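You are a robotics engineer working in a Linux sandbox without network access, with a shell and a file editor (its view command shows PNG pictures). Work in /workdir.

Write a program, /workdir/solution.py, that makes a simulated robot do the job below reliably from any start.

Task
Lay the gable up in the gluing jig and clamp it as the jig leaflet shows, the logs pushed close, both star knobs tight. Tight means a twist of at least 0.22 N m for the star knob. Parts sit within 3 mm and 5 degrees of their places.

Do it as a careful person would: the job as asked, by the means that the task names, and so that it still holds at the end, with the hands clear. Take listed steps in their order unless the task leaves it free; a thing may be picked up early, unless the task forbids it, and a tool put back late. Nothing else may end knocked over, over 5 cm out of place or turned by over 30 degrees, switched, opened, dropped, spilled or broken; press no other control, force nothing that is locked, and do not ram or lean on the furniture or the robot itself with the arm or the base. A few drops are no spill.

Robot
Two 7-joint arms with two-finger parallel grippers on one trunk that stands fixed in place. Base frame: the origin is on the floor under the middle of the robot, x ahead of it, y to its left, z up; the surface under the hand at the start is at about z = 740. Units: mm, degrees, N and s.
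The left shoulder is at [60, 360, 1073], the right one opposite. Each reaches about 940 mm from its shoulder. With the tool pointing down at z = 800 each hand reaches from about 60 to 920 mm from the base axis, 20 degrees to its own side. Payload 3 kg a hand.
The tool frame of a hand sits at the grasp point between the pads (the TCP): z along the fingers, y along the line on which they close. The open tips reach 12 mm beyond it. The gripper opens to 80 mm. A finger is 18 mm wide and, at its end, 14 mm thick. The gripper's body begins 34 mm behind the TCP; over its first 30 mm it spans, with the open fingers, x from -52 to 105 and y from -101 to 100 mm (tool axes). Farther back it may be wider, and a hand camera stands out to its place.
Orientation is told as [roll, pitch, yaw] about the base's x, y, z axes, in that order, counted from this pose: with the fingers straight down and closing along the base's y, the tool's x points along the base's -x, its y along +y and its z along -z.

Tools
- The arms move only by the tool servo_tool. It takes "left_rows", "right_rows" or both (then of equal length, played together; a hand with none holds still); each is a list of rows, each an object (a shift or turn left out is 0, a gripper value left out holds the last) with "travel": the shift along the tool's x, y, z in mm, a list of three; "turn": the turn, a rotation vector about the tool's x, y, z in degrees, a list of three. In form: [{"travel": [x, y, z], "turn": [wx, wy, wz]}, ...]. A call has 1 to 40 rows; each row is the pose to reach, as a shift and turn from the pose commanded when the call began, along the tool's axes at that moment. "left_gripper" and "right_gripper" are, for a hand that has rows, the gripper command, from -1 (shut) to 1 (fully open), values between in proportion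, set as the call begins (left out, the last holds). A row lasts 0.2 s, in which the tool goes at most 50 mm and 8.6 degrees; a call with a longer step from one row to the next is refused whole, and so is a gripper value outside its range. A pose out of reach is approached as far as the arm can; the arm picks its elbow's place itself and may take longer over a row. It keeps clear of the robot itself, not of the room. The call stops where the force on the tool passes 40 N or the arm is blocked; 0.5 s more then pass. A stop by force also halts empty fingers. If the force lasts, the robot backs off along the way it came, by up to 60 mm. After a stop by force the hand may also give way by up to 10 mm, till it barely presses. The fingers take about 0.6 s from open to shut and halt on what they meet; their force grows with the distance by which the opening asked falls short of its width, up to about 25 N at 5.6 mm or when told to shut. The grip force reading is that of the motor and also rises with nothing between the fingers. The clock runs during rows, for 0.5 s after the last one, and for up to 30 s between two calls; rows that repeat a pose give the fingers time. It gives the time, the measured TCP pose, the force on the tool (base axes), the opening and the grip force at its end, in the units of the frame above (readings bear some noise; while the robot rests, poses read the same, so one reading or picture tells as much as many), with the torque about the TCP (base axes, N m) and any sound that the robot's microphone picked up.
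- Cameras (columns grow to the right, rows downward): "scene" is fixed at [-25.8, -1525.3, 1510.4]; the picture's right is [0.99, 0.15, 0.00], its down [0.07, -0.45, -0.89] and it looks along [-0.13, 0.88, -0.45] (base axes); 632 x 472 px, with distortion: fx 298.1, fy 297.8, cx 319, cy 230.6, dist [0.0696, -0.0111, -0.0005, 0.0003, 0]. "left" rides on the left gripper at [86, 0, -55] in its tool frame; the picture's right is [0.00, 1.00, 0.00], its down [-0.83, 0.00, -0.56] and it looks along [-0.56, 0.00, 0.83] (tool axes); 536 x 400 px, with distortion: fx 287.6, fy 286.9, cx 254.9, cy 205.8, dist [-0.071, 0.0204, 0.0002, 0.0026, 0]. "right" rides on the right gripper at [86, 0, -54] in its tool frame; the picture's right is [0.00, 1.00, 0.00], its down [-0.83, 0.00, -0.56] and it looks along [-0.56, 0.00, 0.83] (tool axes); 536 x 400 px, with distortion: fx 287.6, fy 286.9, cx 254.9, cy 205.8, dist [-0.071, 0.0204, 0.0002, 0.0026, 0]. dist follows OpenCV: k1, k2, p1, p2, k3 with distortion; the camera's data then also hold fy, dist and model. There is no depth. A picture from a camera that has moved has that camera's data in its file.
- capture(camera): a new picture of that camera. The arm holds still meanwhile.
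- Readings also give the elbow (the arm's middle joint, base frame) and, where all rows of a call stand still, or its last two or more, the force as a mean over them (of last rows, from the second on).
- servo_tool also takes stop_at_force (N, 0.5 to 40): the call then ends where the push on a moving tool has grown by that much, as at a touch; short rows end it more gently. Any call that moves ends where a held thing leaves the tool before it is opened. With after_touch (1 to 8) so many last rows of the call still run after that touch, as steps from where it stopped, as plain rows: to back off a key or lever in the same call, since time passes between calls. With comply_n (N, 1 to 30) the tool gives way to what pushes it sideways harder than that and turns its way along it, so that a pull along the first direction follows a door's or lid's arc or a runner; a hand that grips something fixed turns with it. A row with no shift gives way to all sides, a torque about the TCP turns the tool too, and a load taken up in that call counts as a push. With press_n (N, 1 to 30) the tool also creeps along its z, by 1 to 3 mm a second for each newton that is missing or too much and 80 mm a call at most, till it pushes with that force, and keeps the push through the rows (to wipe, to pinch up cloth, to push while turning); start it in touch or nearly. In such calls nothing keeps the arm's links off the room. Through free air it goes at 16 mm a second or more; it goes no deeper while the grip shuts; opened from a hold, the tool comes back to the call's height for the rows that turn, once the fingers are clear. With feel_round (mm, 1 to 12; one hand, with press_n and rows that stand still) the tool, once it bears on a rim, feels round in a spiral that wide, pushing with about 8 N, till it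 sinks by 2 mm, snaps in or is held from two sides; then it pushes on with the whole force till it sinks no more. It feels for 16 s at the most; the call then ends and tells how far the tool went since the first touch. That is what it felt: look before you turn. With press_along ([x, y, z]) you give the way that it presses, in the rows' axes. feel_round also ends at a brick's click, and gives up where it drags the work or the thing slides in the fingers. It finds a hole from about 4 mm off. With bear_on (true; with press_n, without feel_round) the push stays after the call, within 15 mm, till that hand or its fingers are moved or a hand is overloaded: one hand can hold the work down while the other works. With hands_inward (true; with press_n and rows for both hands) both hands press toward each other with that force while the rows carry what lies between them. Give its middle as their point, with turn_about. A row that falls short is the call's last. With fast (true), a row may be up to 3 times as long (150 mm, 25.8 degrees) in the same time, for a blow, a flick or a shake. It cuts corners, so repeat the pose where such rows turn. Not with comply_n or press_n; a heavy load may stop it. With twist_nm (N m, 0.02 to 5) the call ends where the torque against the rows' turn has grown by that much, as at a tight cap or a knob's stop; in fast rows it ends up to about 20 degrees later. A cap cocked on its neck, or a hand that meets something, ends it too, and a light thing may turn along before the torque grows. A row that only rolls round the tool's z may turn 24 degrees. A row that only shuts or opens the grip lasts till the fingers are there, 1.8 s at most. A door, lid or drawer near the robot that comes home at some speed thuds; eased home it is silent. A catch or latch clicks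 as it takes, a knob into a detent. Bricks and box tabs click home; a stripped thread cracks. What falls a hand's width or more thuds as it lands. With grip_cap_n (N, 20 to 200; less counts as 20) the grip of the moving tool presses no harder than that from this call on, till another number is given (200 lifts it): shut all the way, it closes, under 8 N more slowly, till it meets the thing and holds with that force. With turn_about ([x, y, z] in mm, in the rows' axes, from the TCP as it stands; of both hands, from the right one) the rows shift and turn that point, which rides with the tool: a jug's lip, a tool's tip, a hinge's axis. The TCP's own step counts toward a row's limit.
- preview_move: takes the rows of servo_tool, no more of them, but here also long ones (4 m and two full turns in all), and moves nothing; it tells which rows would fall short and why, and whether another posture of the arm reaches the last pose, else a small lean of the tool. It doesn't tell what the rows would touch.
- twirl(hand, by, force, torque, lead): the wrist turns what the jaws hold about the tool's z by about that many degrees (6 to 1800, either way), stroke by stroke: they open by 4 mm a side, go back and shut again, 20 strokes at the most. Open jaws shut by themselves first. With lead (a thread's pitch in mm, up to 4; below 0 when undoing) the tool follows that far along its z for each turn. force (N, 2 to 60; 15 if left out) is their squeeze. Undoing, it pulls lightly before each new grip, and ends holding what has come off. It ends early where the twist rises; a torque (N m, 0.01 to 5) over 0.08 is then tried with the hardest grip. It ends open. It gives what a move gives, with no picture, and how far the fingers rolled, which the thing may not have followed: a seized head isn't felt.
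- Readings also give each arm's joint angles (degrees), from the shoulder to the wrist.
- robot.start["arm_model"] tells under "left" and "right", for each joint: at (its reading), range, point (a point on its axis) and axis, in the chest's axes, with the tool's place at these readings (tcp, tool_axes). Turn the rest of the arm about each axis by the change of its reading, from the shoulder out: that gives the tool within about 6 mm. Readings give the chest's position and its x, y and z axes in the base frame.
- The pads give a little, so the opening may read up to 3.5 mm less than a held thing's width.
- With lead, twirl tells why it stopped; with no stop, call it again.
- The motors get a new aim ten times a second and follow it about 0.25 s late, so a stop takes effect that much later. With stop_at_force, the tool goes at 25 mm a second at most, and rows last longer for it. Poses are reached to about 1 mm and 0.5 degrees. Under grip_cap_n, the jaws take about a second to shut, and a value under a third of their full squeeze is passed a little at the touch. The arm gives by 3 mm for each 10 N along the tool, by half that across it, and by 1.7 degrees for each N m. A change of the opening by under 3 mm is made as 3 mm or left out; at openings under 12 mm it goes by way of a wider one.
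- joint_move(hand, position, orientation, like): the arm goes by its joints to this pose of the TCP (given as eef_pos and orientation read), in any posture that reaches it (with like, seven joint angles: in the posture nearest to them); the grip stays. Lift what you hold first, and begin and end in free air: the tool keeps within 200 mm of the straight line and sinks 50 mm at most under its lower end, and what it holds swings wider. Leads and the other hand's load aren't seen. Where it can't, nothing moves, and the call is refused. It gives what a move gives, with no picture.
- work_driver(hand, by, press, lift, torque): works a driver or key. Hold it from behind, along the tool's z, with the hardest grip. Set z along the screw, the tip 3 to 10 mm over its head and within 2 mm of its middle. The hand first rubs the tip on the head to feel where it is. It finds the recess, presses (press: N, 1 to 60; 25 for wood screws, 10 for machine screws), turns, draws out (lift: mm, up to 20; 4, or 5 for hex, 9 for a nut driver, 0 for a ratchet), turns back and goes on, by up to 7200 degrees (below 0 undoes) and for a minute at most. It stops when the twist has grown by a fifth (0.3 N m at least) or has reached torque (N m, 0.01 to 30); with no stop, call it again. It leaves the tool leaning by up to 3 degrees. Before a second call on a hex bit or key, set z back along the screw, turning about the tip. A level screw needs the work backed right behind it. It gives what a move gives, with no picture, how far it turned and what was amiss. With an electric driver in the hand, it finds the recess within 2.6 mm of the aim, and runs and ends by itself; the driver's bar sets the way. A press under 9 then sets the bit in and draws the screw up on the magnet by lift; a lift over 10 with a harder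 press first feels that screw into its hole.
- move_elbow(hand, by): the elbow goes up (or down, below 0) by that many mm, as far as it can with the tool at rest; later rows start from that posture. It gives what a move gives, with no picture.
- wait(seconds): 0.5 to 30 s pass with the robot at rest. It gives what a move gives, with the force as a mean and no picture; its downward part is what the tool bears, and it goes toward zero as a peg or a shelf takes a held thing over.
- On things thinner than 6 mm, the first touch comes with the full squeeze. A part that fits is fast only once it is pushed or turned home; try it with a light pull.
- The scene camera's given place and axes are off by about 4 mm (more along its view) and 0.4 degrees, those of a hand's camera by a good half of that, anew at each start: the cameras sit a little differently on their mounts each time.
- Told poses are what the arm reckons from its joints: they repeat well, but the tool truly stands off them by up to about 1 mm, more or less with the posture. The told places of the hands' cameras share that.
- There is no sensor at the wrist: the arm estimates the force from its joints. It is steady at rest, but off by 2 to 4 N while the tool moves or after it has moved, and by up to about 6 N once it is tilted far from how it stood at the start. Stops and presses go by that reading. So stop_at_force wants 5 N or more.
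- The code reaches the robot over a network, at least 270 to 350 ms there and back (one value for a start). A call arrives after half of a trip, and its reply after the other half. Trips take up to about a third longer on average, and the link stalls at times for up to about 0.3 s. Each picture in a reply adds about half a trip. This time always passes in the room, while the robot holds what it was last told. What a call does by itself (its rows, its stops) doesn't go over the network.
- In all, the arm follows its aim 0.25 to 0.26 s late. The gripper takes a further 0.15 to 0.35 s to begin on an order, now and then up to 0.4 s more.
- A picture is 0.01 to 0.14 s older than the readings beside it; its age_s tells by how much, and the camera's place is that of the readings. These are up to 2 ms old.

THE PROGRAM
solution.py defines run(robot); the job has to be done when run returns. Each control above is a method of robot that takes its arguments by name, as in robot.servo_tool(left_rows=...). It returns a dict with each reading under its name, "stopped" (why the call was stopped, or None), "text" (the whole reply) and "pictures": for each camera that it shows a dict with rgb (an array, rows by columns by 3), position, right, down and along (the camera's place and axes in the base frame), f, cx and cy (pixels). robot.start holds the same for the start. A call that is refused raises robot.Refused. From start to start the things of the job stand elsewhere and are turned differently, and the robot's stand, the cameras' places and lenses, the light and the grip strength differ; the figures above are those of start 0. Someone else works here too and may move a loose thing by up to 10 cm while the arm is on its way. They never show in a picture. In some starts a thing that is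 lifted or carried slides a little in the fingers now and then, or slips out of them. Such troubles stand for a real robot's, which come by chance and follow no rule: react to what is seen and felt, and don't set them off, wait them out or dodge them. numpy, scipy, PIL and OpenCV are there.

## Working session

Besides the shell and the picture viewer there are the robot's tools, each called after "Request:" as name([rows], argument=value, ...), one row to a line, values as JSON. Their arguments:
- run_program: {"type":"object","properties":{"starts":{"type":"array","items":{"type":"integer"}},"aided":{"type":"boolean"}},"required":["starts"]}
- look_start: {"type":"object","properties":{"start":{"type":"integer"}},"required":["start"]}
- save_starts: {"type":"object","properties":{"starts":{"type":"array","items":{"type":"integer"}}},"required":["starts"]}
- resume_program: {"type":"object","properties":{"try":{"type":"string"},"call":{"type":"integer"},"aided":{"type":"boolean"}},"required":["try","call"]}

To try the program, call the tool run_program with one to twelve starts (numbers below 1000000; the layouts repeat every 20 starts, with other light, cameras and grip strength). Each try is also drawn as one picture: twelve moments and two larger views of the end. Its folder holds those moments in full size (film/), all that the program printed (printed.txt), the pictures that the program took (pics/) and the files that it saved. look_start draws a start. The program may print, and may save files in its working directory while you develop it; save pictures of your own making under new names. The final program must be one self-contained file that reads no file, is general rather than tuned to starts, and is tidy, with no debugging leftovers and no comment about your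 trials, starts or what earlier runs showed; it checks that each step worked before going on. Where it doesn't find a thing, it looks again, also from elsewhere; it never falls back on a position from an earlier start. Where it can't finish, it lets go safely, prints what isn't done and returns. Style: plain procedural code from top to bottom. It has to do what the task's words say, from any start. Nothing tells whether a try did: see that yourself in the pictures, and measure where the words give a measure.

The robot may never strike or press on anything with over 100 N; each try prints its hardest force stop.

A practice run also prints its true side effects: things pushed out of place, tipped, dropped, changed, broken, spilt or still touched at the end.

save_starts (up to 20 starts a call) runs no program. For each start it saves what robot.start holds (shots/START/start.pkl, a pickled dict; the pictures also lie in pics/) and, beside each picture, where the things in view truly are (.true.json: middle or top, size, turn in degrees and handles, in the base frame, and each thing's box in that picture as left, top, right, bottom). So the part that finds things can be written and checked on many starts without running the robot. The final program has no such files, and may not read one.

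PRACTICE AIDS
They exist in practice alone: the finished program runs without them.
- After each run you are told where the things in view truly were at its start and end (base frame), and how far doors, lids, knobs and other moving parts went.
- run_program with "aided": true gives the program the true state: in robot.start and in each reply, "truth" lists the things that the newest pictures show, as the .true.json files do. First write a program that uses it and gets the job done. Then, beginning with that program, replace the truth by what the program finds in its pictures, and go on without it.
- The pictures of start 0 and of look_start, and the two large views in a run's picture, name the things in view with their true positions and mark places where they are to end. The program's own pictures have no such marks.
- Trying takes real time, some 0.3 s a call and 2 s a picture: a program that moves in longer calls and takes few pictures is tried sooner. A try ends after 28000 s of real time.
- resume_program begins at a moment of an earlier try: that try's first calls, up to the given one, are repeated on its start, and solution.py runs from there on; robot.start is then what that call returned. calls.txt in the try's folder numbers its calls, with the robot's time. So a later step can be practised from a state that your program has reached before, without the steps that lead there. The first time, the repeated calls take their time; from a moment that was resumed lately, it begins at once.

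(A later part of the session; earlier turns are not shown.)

Request:
run_program(starts=[125,136,128,133,134,139,123,126], aided=true)

```text
start 125: the program ran to its end; ended at 922 s after 378 calls; force stops 0; side effects: none; picture: runs/010_start125/film.png
truly, at the start (base frame, mm): eaves mitered log middle [475.0, 371.0, 756.0], turned -90.0 degrees; lower mitered log middle [314.0, 327.0, 756.0], turned 131.0 degrees; upper mitered log middle [553.0, 314.0, 756.0], turned 90.0 degrees; peak mitered log middle [322.0, 456.0, 756.0], turned -178.0 degrees; heel spacer middle [519.0, -266.0, 756.0], turned -52.0 degrees; clamping bar middle [304.0, -157.0, 755.0], turned 117.0 degrees; thick washer middle [470.0, -145.0, 758.0], turned -90.0 degrees; clamping bar middle [400.0, -215.0, 755.0], turned -90.0 degrees; thick washer middle [470.0, -215.0, 758.0], turned -90.0 degrees; star knob middle [592.0, -283.0, 759.0], turned -70.0 degrees; star knob middle [516.0, -348.0, 759.0], turned 1.0 degrees; gluing jig middle [470.0, 70.0, 771.0], turned -90.0 degrees; clamp board middle [450.0, -235.0, 751.0], turned -90.0 degrees; gable stock board middle [450.0, 375.0, 744.0], turned -90.0 degrees; jig leaflet middle [723.0, 129.0, 873.0], turned -92.0 degrees; bed leaflet middle [739.0, -350.0, 873.0], turned -90.0 degrees
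truly, at the end (base frame, mm): eaves mitered log middle [410.0, 69.0, 768.0], turned -90.0 degrees; lower mitered log middle [429.0, 70.0, 768.0], turned -90.0 degrees; upper mitered log middle [449.0, 70.0, 768.0], turned -90.0 degrees; peak mitered log middle [468.0, 70.0, 768.0], turned -90.0 degrees; heel spacer middle [546.0, 105.0, 768.0], turned -29.0 degrees; clamping bar middle [304.0, -157.0, 755.0], turned 117.0 degrees; thick washer middle [470.0, -145.0, 758.0], turned -90.0 degrees; heel spacer middle [290.0, -288.0, 752.0], turned 99.0 degrees; clamping bar middle [400.0, -215.0, 755.0], turned -90.0 degrees; thick washer middle [470.0, -215.0, 758.0], turned -90.0 degrees; star knob middle [592.0, -283.0, 759.0], turned -70.0 degrees; star knob middle [516.0, -348.0, 759.0], turned 1.0 degrees
truly, parts that move: gift box left side turns from 90 (shut) to 0 (open) degrees: 0 at the start, 0 to 0 on the way, 0 at the end; gift box left back ear turns from 90 (shut) to 0 (open) degrees: 0 at the start, 0 to 0 on the way, 0 at the end; gift box left lid wing turns from 90 (shut) to 0 (open) degrees: 0 at the start, 0 to 0 on the way, 0 at the end
Setback: the left arm did not get there
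Setback: the left arm did not get there
Setback: the left arm did not get there
Setback: the spacer was not found
Setback: the left arm did not get there
Setback: the left arm did not get there
Setback: the left arm did not get there
Setback: the spacer was not found
Setback: the left arm did not get there
Not done: spacer, bar, bar, washer, washer, knob, knob

start 136: the program ran to its end; ended at 614 s after 235 calls; force stops 0; side effects: none; picture: runs/010_start136/film.png
truly, at the start (base frame, mm): eaves mitered log middle [625.0, 271.0, 756.0], turned -90.0 degrees; lower mitered log middle [495.0, 287.0, 756.0], turned -90.0 degrees; upper mitered log middle [690.0, 263.0, 756.0], turned -90.0 degrees; peak mitered log middle [417.0, 277.0, 750.0], turned -108.0 degrees; heel spacer middle [640.0, -401.0, 756.0], turned 98.0 degrees; clamping bar middle [486.0, -281.0, 755.0], turned 92.0 degrees; thick washer middle [626.0, -253.0, 758.0], turned -92.0 degrees; heel spacer middle [689.0, -473.0, 756.0], turned -118.0 degrees; clamping bar middle [552.0, -439.0, 755.0], turned 107.0 degrees; thick washer middle [623.0, -323.0, 758.0], turned -92.0 degrees; star knob middle [691.0, -269.0, 759.0], turned -116.0 degrees; star knob middle [742.0, -413.0, 759.0], turned 40.0 degrees; gable stock board middle [600.0, 275.0, 744.0], turned -90.0 degrees; clamp board middle [603.0, -343.0, 751.0], turned -92.0 degrees; gluing jig middle [620.0, -30.0, 771.0], turned -90.0 degrees; jig leaflet middle [885.0, 20.0, 873.0], turned -90.0 degrees
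truly, at the end (base frame, mm): eaves mitered log middle [625.0, 271.0, 756.0], turned -90.0 degrees; lower mitered log middle [495.0, 287.0, 756.0], turned -90.0 degrees; upper mitered log middle [690.0, 263.0, 756.0], turned -90.0 degrees; peak mitered log middle [457.0, -34.0, 750.0], turned 90.0 degrees; heel spacer middle [640.0, -401.0, 756.0], turned 98.0 degrees; clamping bar middle [486.0, -281.0, 755.0], turned 92.0 degrees; heel spacer middle [689.0, -473.0, 756.0], turned -118.0 degrees; clamping bar middle [552.0, -439.0, 755.0], turned 107.0 degrees; star knob middle [691.0, -269.0, 759.0], turned -116.0 degrees; star knob middle [742.0, -413.0, 759.0], turned 40.0 degrees
Setback: the peak log is no longer where it was
Setback: the peak log is no longer where it was
Setback: the peak log is no longer where it was
Setback: the peak log is no longer where it was
Not done: peak log, upper log, lower log, eaves log, spacer, spacer, bar, bar, washer, washer, knob, knob

start 128: the program ran to its end; ended at 870 s after 240 calls; force stops 0; side effects: none; picture: runs/010_start128/film.png
truly, at the start (base frame, mm): eaves mitered log middle [475.0, 271.0, 756.0], turned -90.0 degrees; lower mitered log middle [308.0, 348.0, 756.0], turned -114.0 degrees; upper mitered log middle [540.0, 263.0, 756.0], turned -90.0 degrees; peak mitered log middle [410.0, 279.0, 756.0], turned -90.0 degrees; heel spacer middle [416.0, -351.0, 756.0], turned -92.0 degrees; clamping bar middle [303.0, -405.0, 755.0], turned -87.0 degrees; heel spacer middle [553.0, -342.0, 756.0], turned 68.0 degrees; clamping bar middle [477.0, -446.0, 755.0], turned 146.0 degrees; star knob middle [537.0, -263.0, 759.0], turned 161.0 degrees; star knob middle [493.0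, -326.0, 759.0], turned -86.0 degrees; gable stock board middle [450.0, 275.0, 744.0], turned -90.0 degrees; bed leaflet middle [739.0, -450.0, 873.0], turned -90.0 degrees; clamp board middle [426.0, -332.0, 751.0], turned -92.0 degrees; jig leaflet middle [725.0, 71.0, 873.0], turned -90.0 degrees; doll blanket middle [744.0, 425.0, 761.0], its own corners [[713.0, 425.0, 741.0], [721.0, 327.0, 742.0], [759.0, 358.0, 753.0], [848.0, 543.0, 750.0]], 29% lying open; gluing jig middle [470.0, -30.0, 771.0], turned -90.0 degrees
truly, at the end (base frame, mm): eaves mitered log middle [410.0, -31.0, 768.0], turned -90.0 degrees; lower mitered log middle [429.0, -30.0, 768.0], turned -90.0 degrees; upper mitered log middle [449.0, -30.0, 768.0], turned -90.0 degrees; peak mitered log middle [468.0, -31.0, 768.0], turned -90.0 degrees; thick washer middle [503.0, -66.0, 789.0], turned -77.0 degrees; star knob middle [504.0, 4.0, 801.0], turned 118.0 degrees
truly, parts that move: gift box lid turns from 90 (shut) to 0 (open) degrees: 0 at the start, 0 to 0 on the way, 0 at the end; gift box inner wall turns from 90 (shut) to 0 (open) degrees: -0 at the start, -0 to -0 on the way, -0 at the end
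The gable is laid up and clamped.

start 133: the program ran to its end; ended at 914 s after 259 calls; force stops 0; side effects: none; picture: runs/010_start133/film.png
truly, at the start (base frame, mm): eaves mitered log middle [525.0, 271.0, 756.0], turned -90.0 degrees; lower mitered log middle [420.0, 358.0, 756.0], turned -92.0 degrees; upper mitered log middle [590.0, 263.0, 756.0], turned -90.0 degrees; peak mitered log middle [342.0, 232.0, 755.0], turned -114.0 degrees; heel spacer middle [567.0, -304.0, 756.0], turned -168.0 degrees; clamping bar middle [351.0, -265.0, 755.0], turned 60.0 degrees; thick washer middle [521.0, -247.0, 758.0], turned -90.0 degrees; heel spacer middle [624.0, -315.0, 756.0], turned 175.0 degrees; clamping bar middle [441.0, -287.0, 755.0], turned 83.0 degrees; thick washer middle [521.0, -317.0, 758.0], turned -90.0 degrees; star knob middle [648.0, -448.0, 759.0], turned -63.0 degrees; star knob middle [573.0, -415.0, 759.0], turned 38.0 degrees; gable stock board middle [500.0, 275.0, 744.0], turned -90.0 degrees; gluing jig middle [520.0, -30.0, 771.0], turned -90.0 degrees; clamp board middle [501.0, -337.0, 751.0], turned -90.0 degrees; jig leaflet middle [785.0, 20.0, 873.0], turned -90.0 degrees
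truly, at the end (base frame, mm): eaves mitered log middle [457.0, -32.0, 768.0], turned -90.0 degrees; lower mitered log middle [476.0, -32.0, 768.0], turned -90.0 degrees; upper mitered log middle [496.0, -32.0, 768.0], turned -90.0 degrees; peak mitered log middle [515.0, -32.0, 768.0], turned -90.0 degrees; heel spacer middle [593.0, 2.0, 768.0], turned -135.0 degrees; clamping bar middle [524.0, -68.0, 781.0], turned 0.0 degrees; thick washer middle [550.0, -68.0, 789.0], turned -75.0 degrees; heel spacer middle [593.0, -68.0, 768.0], turned -155.0 degrees; clamping bar middle [525.0, 2.0, 781.0], turned 0.0 degrees; star knob middle [550.0, -68.0, 801.0], turned -61.0 degrees; star knob middle [551.0, 2.0, 801.0], turned 46.0 degrees
The gable is laid up and clamped.

start 134: the program ran to its end; ended at 893 s after 250 calls; force stops 0; side effects: none; picture: runs/010_start134/film.png
truly, at the start (base frame, mm): eaves mitered log middle [500.0, 418.0, 756.0], turned 93.0 degrees; lower mitered log middle [377.0, 393.0, 756.0], turned -76.0 degrees; upper mitered log middle [451.0, 352.0, 756.0], turned -97.0 degrees; peak mitered log middle [673.0, 448.0, 751.0], turned 70.0 degrees; heel spacer middle [358.0, -124.0, 753.0], turned -30.0 degrees; clamping bar middle [406.0, -170.0, 755.0], turned -90.0 degrees; thick washer middle [536.0, -100.0, 758.0], turned -90.0 degrees; heel spacer middle [602.0, -298.0, 756.0], turned -142.0 degrees; clamping bar middle [490.0, -255.0, 755.0], turned 86.0 degrees; thick washer middle [536.0, -170.0, 758.0], turned -90.0 degrees; star knob middle [587.0, -152.0, 759.0], turned -126.0 degrees; star knob middle [472.0, -125.0, 759.0], turned -23.0 degrees; gable stock board middle [500.0, 425.0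, 744.0], turned -90.0 degrees; gluing jig middle [520.0, 120.0, 771.0], turned -90.0 degrees; clamp board middle [516.0, -190.0, 751.0], turned -90.0 degrees; jig leaflet middle [785.0, 170.0, 873.0], turned -90.0 degrees
truly, at the end (base frame, mm): eaves mitered log middle [459.0, 119.0, 768.0], turned -90.0 degrees; lower mitered log middle [479.0, 120.0, 768.0], turned -90.0 degrees; upper mitered log middle [498.0, 120.0, 768.0], turned -90.0 degrees; peak mitered log middle [518.0, 119.0, 768.0], turned -90.0 degrees; heel spacer middle [594.0, 84.0, 768.0], turned 15.0 degrees; clamping bar middle [526.0, 84.0, 781.0], turned 0.0 degrees; thick washer middle [553.0, 84.0, 789.0], turned -75.0 degrees; heel spacer middle [595.0, 154.0, 768.0], turned -111.0 degrees; clamping bar middle [527.0, 154.0, 781.0], turned 0.0 degrees; star knob middle [553.0, 154.0, 801.0], turned -138.0 degrees; star knob middle [553.0, 84.0, 801.0], turned -45.0 degrees
The gable is laid up and clamped.

start 139: the program ran to its end; ended at 1141 s after 358 calls; force stops 0; side effects: none; picture: runs/010_start139/film.png
truly, at the start (base frame, mm): eaves mitered log middle [525.0, 321.0, 756.0], turned -90.0 degrees; lower mitered log middle [353.0, 288.0, 756.0], turned -90.0 degrees; upper mitered log middle [564.0, 303.0, 756.0], turned 85.0 degrees; peak mitered log middle [645.0, 380.0, 756.0], turned 123.0 degrees; heel spacer middle [415.0, -381.0, 756.0], turned 126.0 degrees; clamping bar middle [512.0, -391.0, 755.0], turned 77.0 degrees; heel spacer middle [657.0, -286.0, 753.0], turned 90.0 degrees; clamping bar middle [450.0, -265.0, 755.0], turned -90.0 degrees; star knob middle [629.0, -234.0, 759.0], turned -38.0 degrees; star knob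 middle [327.0, -335.0, 750.0], turned 128.0 degrees; gable stock board middle [500.0, 325.0, 744.0], turned -90.0 degrees; bed leaflet middle [789.0, -400.0, 873.0], turned -90.0 degrees; clamp board middle [500.0, -285.0, 751.0], turned -90.0 degrees; jig leaflet middle [772.0, 78.0, 873.0], turned -92.0 degrees; gluing jig middle [520.0, 20.0, 771.0], turned -90.0 degrees; doll blanket middle [794.0, 475.0, 761.0], its own corners [[763.0, 475.0, 741.0], [771.0, 377.0, 742.0], [809.0, 408.0, 753.0], [898.0, 593.0, 750.0]], 29% lying open
truly, at the end (base frame, mm): eaves mitered log middle [455.0, 20.0, 768.0], turned -91.0 degrees; lower mitered log middle [474.0, 20.0, 768.0], turned -91.0 degrees; upper mitered log middle [494.0, 19.0, 768.0], turned -91.0 degrees; peak mitered log middle [513.0, 19.0, 768.0], turned -92.0 degrees; heel spacer middle [591.0, 52.0, 768.0], turned 169.0 degrees; clamping bar middle [524.0, 53.0, 781.0], turned -1.0 degrees; thick washer middle [547.0, -18.0, 789.0], turned -77.0 degrees; heel spacer middle [589.0, -18.0, 768.0], turned 178.0 degrees; clamping bar middle [521.0, -17.0, 781.0], turned -1.0 degrees; thick washer middle [549.0, 53.0, 789.0], turned -62.0 degrees; star knob middle [549.0, 53.0, 801.0], turned -33.0 degrees; star knob middle [547.0, -17.0, 801.0], turned 135.0 degrees
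truly, parts that move: gift box left lid wing turns from 90 (shut) to 0 (open) degrees: 0 at the start, 0 to 0 on the way, 0 at the end
Setback: the spacer is no longer where it was
Setback: the knob is no longer where it was
Setback: the knob is no longer where it was
The gable is laid up and clamped.

start 123: the program ran to its end; ended at 1063 s after 327 calls; force stops 0; side effects: none; picture: runs/010_start123/film.png
truly, at the start (base frame, mm): eaves mitered log middle [649.0, 256.0, 756.0], turned -90.0 degrees; lower mitered log middle [510.0, 227.0, 756.0], turned 106.0 degrees; upper mitered log middle [713.0, 271.0, 756.0], turned -89.0 degrees; peak mitered log middle [582.0, 285.0, 756.0], turned -89.0 degrees; heel spacer middle [541.0, -447.0, 756.0], turned 147.0 degrees; clamping bar middle [540.0, -315.0, 755.0], turned -90.0 degrees; thick washer middle [670.0, -245.0, 758.0], turned -90.0 degrees; heel spacer middle [652.0, -494.0, 747.0], turned -110.0 degrees; clamping bar middle [600.0, -315.0, 755.0], turned -90.0 degrees; thick washer middle [670.0, -315.0, 758.0], turned -90.0 degrees; star knob middle [763.0, -309.0, 759.0], turned 72.0 degrees; star knob middle [816.0, -427.0, 753.0], turned 115.0 degrees; gable stock board middle [622.0, 282.0, 744.0], turned -89.0 degrees; clamp board middle [650.0, -335.0, 751.0], turned -90.0 degrees; gluing jig middle [670.0, -30.0, 771.0], turned -90.0 degrees
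truly, at the end (base frame, mm): eaves mitered log middle [610.0, -30.0, 768.0], turned -90.0 degrees; lower mitered log middle [629.0, -30.0, 768.0], turned -90.0 degrees; upper mitered log middle [649.0, -30.0, 768.0], turned -90.0 degrees; clamping bar middle [678.0, 5.0, 781.0], turned 0.0 degrees; clamping bar middle [677.0, -65.0, 781.0], turned 0.0 degrees; star knob middle [704.0, 5.0, 801.0], turned 74.0 degrees; star knob middle [704.0, -65.0, 801.0], turned 73.0 degrees
truly, parts that move: gift box left lid wing turns from 90 (shut) to 0 (open) degrees: 0 at the start, 0 to 0 on the way, 0 at the end; gift box left back ear turns from 90 (shut) to 0 (open) degrees: 0 at the start, 0 to 0 on the way, 0 at the end; gift box left side turns from 90 (shut) to 0 (open) degrees: 0 at the start, 0 to 0 on the way, 0 at the end; gift box left front ear turns from 90 (shut) to 0 (open) degrees: -0 at the start, -0 to -0 on the way, -0 at the end
Setback: the eaves log slipped out of the fingers
The gable is laid up and clamped.

start 126: the program ran to its end; ended at 902 s after 256 calls; force stops 0; side effects: none; picture: runs/010_start126/film.png
truly, at the start (base frame, mm): eaves mitered log middle [475.0, 421.0, 756.0], turned -90.0 degrees; lower mitered log middle [345.0, 437.0, 756.0], turned -90.0 degrees; upper mitered log middle [540.0, 413.0, 756.0], turned -90.0 degrees; peak mitered log middle [437.0, 526.0, 756.0], turned -84.0 degrees; heel spacer middle [456.0, -277.0, 756.0], turned -3.0 degrees; thick washer middle [482.0, -104.0, 758.0], turned -89.0 degrees; heel spacer middle [386.0, -331.0, 756.0], turned 161.0 degrees; clamping bar middle [414.0, -176.0, 755.0], turned -89.0 degrees; thick washer middle [484.0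, -174.0, 758.0], turned -89.0 degrees; star knob middle [568.0, -299.0, 759.0], turned 92.0 degrees; star knob middle [549.0, -189.0, 759.0], turned 99.0 degrees; gable stock board middle [450.0, 425.0, 744.0], turned -90.0 degrees; gluing jig middle [470.0, 120.0, 771.0], turned -90.0 degrees; clamp board middle [464.0, -195.0, 751.0], turned -89.0 degrees; jig leaflet middle [735.0, 170.0, 873.0], turned -90.0 degrees; doll blanket middle [744.0, 575.0, 761.0], its own corners [[713.0, 575.0, 741.0], [721.0, 476.0, 742.0], [759.0, 507.0, 753.0], [848.0, 692.0, 750.0]], 29% lying open
truly, at the end (base frame, mm): eaves mitered log middle [409.0, 119.0, 768.0], turned -90.0 degrees; lower mitered log middle [428.0, 119.0, 768.0], turned -90.0 degrees; upper mitered log middle [448.0, 119.0, 768.0], turned -90.0 degrees; peak mitered log middle [467.0, 118.0, 768.0], turned -90.0 degrees; heel spacer middle [545.0, 153.0, 768.0], turned 28.0 degrees; clamping bar middle [476.0, 83.0, 781.0], turned -1.0 degrees; thick washer middle [502.0, 83.0, 789.0], turned -74.0 degrees; heel spacer middle [544.0, 83.0, 768.0], turned -151.0 degrees; clamping bar middle [477.0, 153.0, 781.0], turned 0.0 degrees; star knob middle [503.0, 153.0, 801.0], turned 106.0 degrees; star knob middle [503.0, 83.0, 801.0], turned 78.0 degrees
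Setback: the lower log is no longer where it was
The gable is laid up and clamped.
```

```bash
cd /workdir; cut -c1-240 runs/010_start136/trace.txt | sed -n 5,40p; echo; grep -n -B3 -A3 SHORT runs/010_start125/trace.txt | cut -c1-260 | head -40
```

```text
  62 #28   loose eaves [625,271,757,0,0,-90] 0.73 | lower [495,287,757,0,0,-90] 0.83 | upper [690,263,757,0,0,-90] 0.63 | peak [418,277,752,92,-1,72] 0.58
  73 #32 closer peak log [417.7, 277.0, 750.5, 88.0, -0.2, 72.0] 0.58 [([417.0, 277.0, 750.0], -108.0, 90)]
  73 #32 grasp peak log left [412.8, 262.8, 758.4, -2.0, -0.2, 72.0] open 28.0 cost 16.25 
  78 #34      fit peak log 1 0.82 moved [-0.7, -1.0, 1.7]
  78 #34 grasp peak log left [412.7, 262.9, 758.7, -1.6, -0.1, 71.9] open 28.0 cost 16.24 
  86 #38 TOOK peak log [-15.1, 0.0, 8.2, -90.0, 0.1, 180.0] w 14.0
  93 #40    stop servo_tool [450.3, -19.4, 759.1] F [-0.3, -0.8, 1.2] w 14.0 stopped in row 12 (left hand): the force on the tool changed by as much as was asked; the commanded pose now l []
 115 #49   loose peak [519,-32,777,59,-7,95] 0.48
 115 #49 ASIDE [('peak log', [519.3, -32.0, 777.3, 59.0, -7.3, 94.7], np.float64(0.48))]
 130 #54 MISHAP in look_closer the peak log is no longer where it was
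 149 #63   loose eaves [625,271,757,0,0,-90] 0.66 | lower [495,287,757,0,0,-90] 0.88 | upper [690,263,757,0,0,-90] 0.60
 169 #71   loose eaves [625,271,757,0,0,-90] 0.66 | lower [495,287,757,0,0,-90] 0.88 | upper [690,263,757,0,0,-90] 0.60 | peak [458,-35,750,90,0,90] 0.60
 199 #76 closer peak log [457.4, -34.7, 749.5, 89.4, 0.2, 89.8] 0.68 [([458.0, -35.0, 750.0], 90.0, 90)]
 199 #76 grasp peak log right [457.3, -34.6, 757.5, -0.6, 0.2, 89.8] open 28.0 cost 15.84 
 205 #78      fit peak log 1 0.84 moved [0.3, 0.3, 0.8]
 205 #78 grasp peak log right [457.5, -34.6, 757.2, -0.4, 0.2, 89.9] open 28.0 cost 15.84 
 213 #82 TOOK peak log [-0.3, 0.0, 7.7, -90.0, 0.1, -180.0] w 14.0
 238 #93   loose peak [520,-31,774,59,-1,91] 0.44
 238 #93 ASIDE [('peak log', [520.0, -30.8, 774.0, 58.6, -1.2, 90.9], np.float64(0.44))]
 255 #98 MISHAP in look_closer the peak log is no longer where it was
 266 #106   loose eaves [625,271,757,0,0,-90] 0.69 | lower [495,287,757,0,0,-90] 0.89 | upper [690,263,757,0,0,-90] 0.63
 285 #114   loose eaves [625,271,757,0,0,-90] 0.69 | lower [495,287,757,0,0,-90] 0.89 | upper [690,263,757,0,0,-90] 0.63 | peak [458,-35,751,90,0,91] 0.63 | knob [477,-203,756,64,49,-21] 0.32
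 314 #119 closer peak log [457.4, -35.0, 749.8, 89.1, 0.2, 90.1] 0.66 [([458.0, -35.0, 750.0], 90.0, 90)]
 314 #119 grasp peak log right [457.3, -35.0, 757.8, -0.9, 0.2, 90.1] open 28.0 cost 15.85 
 320 #121      fit peak log 1 0.84 moved [0.5, 0.5, 0.4]
 320 #121 grasp peak log right [457.7, -34.9, 757.3, -0.4, 0.0, 90.4] open 28.0 cost 15.84 
 328 #125 TOOK peak log [0.1, 0.0, 8.2, -90.0, 0.1, 180.0] w 14.0
 353 #136   loose peak [520,-30,774,59,-4,92] 0.37
 353 #136 ASIDE [('peak log', [520.1, -30.3, 773.8, 58.9, -3.9, 92.5], np.float64(0.37))]
 360 #140 MISHAP in look_closer the peak log is no longer where it was
 379 #149   loose eaves [625,271,757,0,0,-90] 0.68 | lower [495,287,757,0,0,-90] 0.86 | upper [690,263,757,0,0,-90] 0.60
 398 #157   loose eaves [625,271,757,0,0,-90] 0.68 | lower [495,287,757,0,0,-90] 0.86 | upper [690,263,757,0,0,-90] 0.60 | peak [456,-35,751,90,0,90] 0.59
 424 #162 closer peak log [455.8, -34.4, 749.6, 89.4, 0.1, 90.1] 0.67 [([456.0, -34.0, 750.0], 90.0, 90)]
 424 #162 grasp peak log right [455.8, -34.4, 757.6, -0.6, 0.1, 90.1] open 28.0 cost 15.84 
 430 #164      fit peak log 1 0.82 moved [0.2, 0.2, -0.1]
 430 #164 grasp peak log right [456.0, -34.4, 757.3, -0.4, -0.1, 90.3] open 28.0 cost 15.84 

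79- 314 #132 CHECK eaves log [-0.3, -0.3, -0.0] 0.14 0.5
80- 332 #137 closer spacer [290.0, -288.0, 753.7, 17.7, 20.0, -137.6] 0.77 [([546.0, 105.0, 768.0], -29.0, 0), ([290.0, -288.0, 752.0], 99.0, 27)]
81- 332 #137 grasp spacer left [286.4, -288.0, 761.1, 9.7, -24.8, -22.9] open 40.1 cost 3.09 
82: 332 #138    SHORT ['left hand out of reach, approached as far as the arm can: row 8 (row 8: the arm would meet the other arm; short by 12.0 mm and 6.0 degrees)']
83- 336 #138 MISHAP in take the left arm did not get there
84- 343 #140 UNWOUND [-26.4, -8.0, -23.7, 122.7, -3.7, 64.7, -28.2]
85- 360 #149   loose bar [400,-215,755,0,0,-90] 0.78 | bar [304,-157,755,0,0,117] 0.75 | washer [470,-214,759,0,0,0] 0.83 | washer [470,-145,758,0,0,-1] 0.81 | spacer [290,-288,753,17,20,-137] 0.61 | knob [516,-348,759,0,0,2] 0.65 | knob [592,-283,759,0,0,-10]
86- 381 #154 closer spacer [289.9, -288.1, 753.8, 18.1, 20.0, -137.3] 0.78 [([290.0, -288.0, 752.0], 99.0, 27)]
87- 381 #154 grasp spacer left [286.3, -288.0, 761.0, 2.2, -26.6, -6.1] open 40.1 cost 4.17 
88: 381 #155    SHORT ['left hand out of reach, approached as far as the arm can: row 7 (row 7: the arm would meet the other arm; short by 6.0 mm and 3.0 degrees)']
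89- 384 #155 MISHAP in take the left arm did not get there
90: 384 #156    SHORT ['left hand out of reach, approached as far as the arm can: row 5 (row 5: the arm would meet the other arm; short by 13.0 mm and 0.0 degrees)']
91- 391 #157 UNWOUND [-25.8, -7.9, -24.4, 122.6, -3.5, 64.8, -28.4]
92- 409 #166   loose bar [304,-157,755,0,0,117] 0.79 | bar [400,-215,755,0,0,-90] 0.78 | washer [470,-214,758,0,0,0] 0.84 | washer [470,-145,758,0,0,-1] 0.83 | spacer [290,-288,752,17,20,-137] 0.51 | knob [516,-348,759,0,0,1] 0.62 | knob [592,-283,759,0,0,-9] 
93- 430 #171 closer spacer [289.9, -288.0, 753.9, 18.0, 20.2, -137.6] 0.78 [([290.0, -288.0, 752.0], 99.0, 27)]
94- 430 #171 grasp spacer left [286.3, -287.9, 761.0, -5.1, -26.4, 10.4] open 40.1 cost 5.24 
95: 430 #172    SHORT ['left hand out of reach, approached as far as the arm can: row 8 (row 8: the arm would meet the other arm; short by 12.0 mm and 7.0 degrees)']
96- 433 #172 MISHAP in take the left arm did not get there
97: 433 #173    SHORT ['left hand out of reach, approached as far as the arm can: row 5 (row 5: the arm would meet the other arm; short by 26.0 mm and 0.0 degrees)']
98- 440 #174 UNWOUND [-25.2, -8.2, -24.9, 122.8, -3.9, 64.5, -28.4]
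99- 456 #183   loose bar [304,-157,755,0,0,117] 0.81 | bar [400,-215,755,0,0,-90] 0.80 | washer [470,-215,758,0,0,0] 0.85 | washer [470,-145,758,0,0,0] 0.85 | knob [516,-349,759,0,0,2] 0.69 | knob [592,-283,759,0,0,-9] 0.64
100- 476 #191   loose bar [304,-157,755,0,0,117] 0.81 | bar [400,-215,755,0,0,-90] 0.80 | washer [470,-215,758,0,0,0] 0.85 | washer [470,-145,758,0,0,0] 0.85 | knob [516,-349,759,0,0,2] 0.69 | knob [592,-283,759,0,0,-9] 0.64
--
108- 595 #251   loose bar [400,-215,755,0,0,-90] 0.79 | bar [304,-157,755,0,0,117] 0.78 | washer [470,-145,758,0,0,0] 0.81 | washer [470,-215,758,0,0,0] 0.81 | spacer [290,-288,753,18,19,-136] 0.74 | knob [516,-348,759,0,0,1] 0.66 | knob [592,-283,759,0,0,-9] 
109- 615 #256 closer spacer [289.9, -288.0, 754.0, 18.3, 19.5, -135.8] 0.81 [([290.0, -288.0, 752.0], 99.0, 27)]
110- 615 #256 grasp spacer left [286.3, -288.0, 761.1, 5.7, 25.9, -167.7] open 40.1 cost 6.29 
111: 615 #257    SHORT ['left hand out of reach, approached as far as the arm can: row 19 (row 19: the arm would meet the other arm; short by 3.0 mm and 7.0 degrees)']
112- 620 #257 MISHAP in take the left arm did not get there
113- 628 #259 UNWOUND [-24.5, -8.1, -25.8, 122.6, -3.7, 64.8, -28.6]
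114- 643 #268   loose bar [304,-157,755,0,0,117] 0.80 | bar [400,-215,755,0,0,-90] 0.78 | washer [470,-215,759,0,0,0] 0.85 | washer [470,-145,758,0,0,-1] 0.82 | spacer [290,-288,753,18,19,-135] 0.60 | knob [516,-348,759,0,0,1] 0.66 | knob [592,-283,760,0,0,-9]
115- 664 #273 closer spacer [290.0, -288.0, 753.4, 18.5, 19.1, -134.7] 0.78 [([290.0, -288.0, 752.0], 99.0, 27)]
116- 664 #273 grasp spacer left [286.4, -288.0, 760.6, -1.2, 26.4, -183.1] open 40.1 cost 7.35 
117: 664 #274    SHORT ['left hand out of reach, approached as far as the arm can: row 20 (row 20: the arm would meet the other arm; short by 1.0 mm and 4.0 degrees)']
118- 671 #274 MISHAP in take the left arm did not get there
119: 671 #275    SHORT ['left hand out of reach, approached as far as the arm can: row 6 (row 6: the arm would meet the other arm; short by 22.0 mm and 0.0 degrees)']
120- 677 #276 UNWOUND [-26.4, -7.9, -23.8, 122.6, -3.5, 64.9, -28.6]
121- 692 #285   loose bar [304,-158,755,0,0,117] 0.78 | bar [400,-216,755,0,0,-90] 0.77 | washer [470,-145,759,0,0,-1] 0.83 | washer [470,-215,759,0,0,0] 0.83 | spacer [290,-288,753,17,20,-137] 0.53 | knob [516,-349,759,0,0,1] 0.66 | knob [592,-283,760,0,0,-9]
122- 715 #290 closer spacer [289.9, -288.0, 753.9, 18.1, 20.0, -137.2] 0.79 [([290.0, -288.0, 752.0], 99.0, 27)]
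123- 715 #290 grasp spacer left [286.3, -288.0, 761.1, -9.6, 25.1, -202.5] open 40.1 cost 8.44 
124: 715 #291    SHORT ['left hand out of reach, approached as far as the arm can: row 24 (row 24: the arm would meet the other arm; short by 2.0 mm and 4.0 degrees)']
```

```bash
cd /workdir && wc -l src/* && cat src/00_head.py src/10_geometry.py
```

```text
   58 src/00_head.py
  129 src/10_geometry.py
   18 src/20_shapes.py
  171 src/30_fit.py
  204 src/40_find.py
  211 src/50_plan.py
  120 src/60_move.py
  380 src/70_steps.py
   76 src/80_run.py
 1367 total
"""Lay the gable up in the gluing jig and clamp it as the leaflet shows.

The four logs are laid and pushed home, peak first. The heel spacers, the clamping bars,
the washers and the star knobs follow, and the knobs are turned tight. Everything is
located by fitting its known edges to the hand cameras' pictures: before it is taken,
while it is held and after it is let go. Lengths are in mm, angles in degrees, forces in N.
"""
from contextlib import suppress
from types import SimpleNamespace

import cv2
import numpy as np
from scipy.spatial import ConvexHull
from scipy.spatial.transform import Rotation

# The table and the things on it. The jig's measures count from the middle of its base's top.
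TABLE_Z = 740.0
MAP_X, MAP_Y = (150.0, 950.0), (-760.0, 760.0)
BOARD_HEIGHT, JIG_HEIGHT, PEG_HEIGHT = 9.0, 21.0, 8.0
FENCE_X, STUD_X, PIN_X, POST_Y = 8.95, 34.2, 76.2, 35.0
STUD_TOP, PIN_TOP = 41.0, 23.0
LOG_WIDTH = 19.5
LOGS = ("peak log", "upper log", "lower log", "eaves log")
CLAMP_PARTS = ("bar", "washer", "spacer", "knob")

# For each kind: the mix of log red, green and blue in which it stands out.
CONTRAST = {"jig": (1, 0, -1), "board": (0, 0, -1), "spacer": (1, 0, 0), "bar": (1, 0, -1),
            "washer": (0, 0, 1), "knob": (-1, 0, 0), **dict.fromkeys(LOGS, (1, 0, 0))}
# Its log of red over blue, less that of the jig's base.
TINT = {"spacer": -0.12, "bar": 0.58, "washer": -0.65, "knob": -0.65, **dict.fromkeys(LOGS, -0.27)}
# The share of its edges that must be seen for it to count as found.
FOUND = {"bar": 0.35, "spacer": 0.5, "washer": 0.55, "knob": 0.27, **dict.fromkeys(LOGS, 0.33)}
# Where along it the pads take it, best first: the camera must see an end or a hole.
GRIP_AT = {"peak log": (0, -15, 15), "upper log": (0, -25, 20), "lower log": (-10, -40, 20),
           "eaves log": (-30, -55, 0), "bar": (47, 30, 60, 5), "spacer": (0,), "washer": (0,), "knob": (0,)}

# The robot.
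SIDE = {"left": 1, "right": -1}
SHOULDER = np.array([60.0, 360.0, 1073.0])
NEAREST, FARTHEST = 224.0, 706.0
FINGERS_DOWN = np.diag([-1.0, 1.0, -1.0, 1.0])
FINGER_THICKNESS = 14.0
CAMERA_PLACE = np.array([86.0, 0.0, -55.0])
TRAVEL_Z = TABLE_Z + 105.0
TOUCH_FORCE = 7.0
KNOB_TORQUE, KNOB_PITCH = 0.3, 1.25
TRIES_PER_STEP = 9

# What the program knows as it goes along; start_job fills it.
job = SimpleNamespace()


class Mishap(Exception):
    """A step did not go as planned and has to be tried again."""


class Shortfall(Mishap):
    """The arm did not get to where it was sent."""
# ---------------------------------------------------------------- geometry

def wrap(angle):
    return (angle + 180.0) % 360.0 - 180.0


def frame(place=(0, 0, 0), angles=(0, 0, 0)):
    """4 x 4 pose from a place and roll, pitch, yaw."""
    pose = np.eye(4)
    pose[:3, :3] = Rotation.from_euler("xyz", angles, degrees=True).as_matrix()
    pose[:3, 3] = place
    return pose


def stepped(step):
    """4 x 4 pose from a shift and a rotation vector."""
    pose = np.eye(4)
    pose[:3, :3] = cv2.Rodrigues(np.radians(step[3:6]))[0]
    pose[:3, 3] = step[:3]
    return pose


def inverse(pose):
    return np.linalg.inv(pose)


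def apply(pose, points):
    return np.asarray(points, float) @ pose[:3, :3].T + pose[:3, 3]


def yaw_of(pose):
    return np.degrees(np.arctan2(pose[1, 0], pose[0, 0]))


def tilt_of(pose):
    return np.degrees(np.arccos(np.clip(pose[2, 2], -1, 1)))


def tool_frame(aim):
    """Pose of the tool for an aim [x, y, z, roll, pitch, yaw]."""
    return frame(aim[:3], aim[3:]) @ FINGERS_DOWN


def aim_of(tool, near_yaw):
    """The aim for a tool pose, with the yaw counted on from near_yaw."""
    angles = Rotation.from_matrix((tool @ FINGERS_DOWN)[:3, :3]).as_euler("xyz", degrees=True)
    angles[2] = near_yaw + wrap(angles[2] - near_yaw)
    return np.r_[tool[:3, 3], angles]


def circle(radius, x=0.0, y=0.0, lobes=0.0, count=24):
    angle = np.arange(count) * 2 * np.pi / count
    radii = radius + lobes * np.cos(6 * angle)
    return np.c_[x + radii * np.cos(angle), y + radii * np.sin(angle)]


def rectangle(x0, x1, y0, y1):
    return np.array([[x0, y0], [x1, y0], [x1, y1], [x0, y1]], float)


def extruded(outline, z0, z1):
    return np.array([[x, y, z] for x, y in outline for z in (z0, z1)])


def convex(corners):
    """The planes round some corners: inside, all of planes @ [x, y, z, 1] are negative."""
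    return np.unique(np.round(ConvexHull(corners).equations, 5), axis=0)


def make_shape(prisms, holes=(), spacing=4.0):
    """A body of prisms (anticlockwise outline, foot, top) with holes through it.

    Its edges are sampled as rows of place, direction and the normals of the two faces
    that meet there. Samples of long edges weigh less, so that ends and holes count."""
    rows = []
    for index, (outline, z0, z1) in enumerate(list(prisms) + [(o[::-1], a, b) for o, a, b in holes]):
        is_hole, is_round = index >= len(prisms), len(outline) > 8
        sides = np.roll(outline, -1, axis=0) - outline
        lengths = np.linalg.norm(sides, axis=1)
        along = np.c_[sides / lengths[:, None], np.zeros(len(sides))]
        outward = np.cross(along, [0, 0, 1])
        owner = 0 if is_hole else index
        for k, corner in enumerate(outline):
            count = max(1, int(round(lengths[k] / spacing)))
            for share in (np.arange(count) + 0.5) / count:
                for z, up in ((z0, -1), (z1, 1)) if z1 - z0 > spacing else ((z1, 1),):
                    wall = [0, 0, up] if is_hole else outward[k]
                    rows.append(np.r_[corner + share * sides[k], z, along[k], wall, 0, 0, up,
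                                      0, owner, min(1, 8 / count)])
            count = 0 if is_hole else int(round((z1 - z0) / spacing))
            for z in z0 + (np.arange(count) + 0.5) * (z1 - z0) / max(count, 1):
                rows.append(np.r_[corner, z, 0, 0, 1, outward[k], outward[k - 1], is_round, owner, 1])
    rows = np.array(rows)
    pieces = [extruded(*prism) for prism in prisms]
    return {"points": rows[:, 0:3], "tangents": rows[:, 3:6], "face_a": rows[:, 6:9],
            "face_b": rows[:, 9:12], "smooth": rows[:, 12] > 0, "owner": rows[:, 13], "weight": rows[:, 14],
            "pieces": pieces, "solids": [convex(piece) for piece in pieces],
            "corners": np.vstack(pieces), "outline": prisms[0][0], "span": prisms[0][1:],
            "round": len(prisms[0][0]) > 8}


def log_shape(length):
    """A mitred log lies along x; its short side faces +y."""
    long, short, half = length / 2, length / 2 - LOG_WIDTH, LOG_WIDTH / 2
    outline = np.array([[-long, -half], [long, -half], [short, half], [-short, half]])
    return make_shape([(outline, -7, 7)], spacing=4.5)


def jig_shape():
    """The jig's base, fence, pins and studs; the gable's peak points along x."""
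    head = np.array([[FENCE_X, -35.1], [22.5, -39.4], [22.5, 39.4], [FENCE_X, 35.1]])
    wing = np.array([head[3], head[2], [-65.0, 126.7], [-65.0, 109.1]])
    prisms = [(rectangle(-99.4, 99.4, -137.2, 137.2), -JIG_HEIGHT, 0)]
    prisms += [(outline, 0, 9.65) for outline in (head, wing, (wing * [1, -1])[::-1])]
    for y in (-POST_Y, POST_Y):
        prisms += [(circle(4, PIN_X, y, count=12), 0, PIN_TOP - 0.6), (circle(4, STUD_X, y, count=12), 0, STUD_TOP - 1.5)]
    return make_shape(prisms, spacing=5.0)


def finger_corners(opening, margin=0.0):
    """Corners of the four convex pieces that make the two fingers, in the tool frame."""
    pieces = []
    for side in (-1, 1):
        for levels in (((12.0 + margin, 0, 14.5, 9), (-5.5 - margin, 0, 16, 9)),
                       ((-5.5, 7, 16, 9.5), (-22, 13, 27, 11), (-36, 13, 27, 11))):
            pieces.append(np.array([[x * (half + margin), side * (opening / 2 + y), z]
                                    for z, inner, outer, half in levels for x in (-1, 1)
                                    for y in (inner - margin, outer + margin)]))
    return pieces
```

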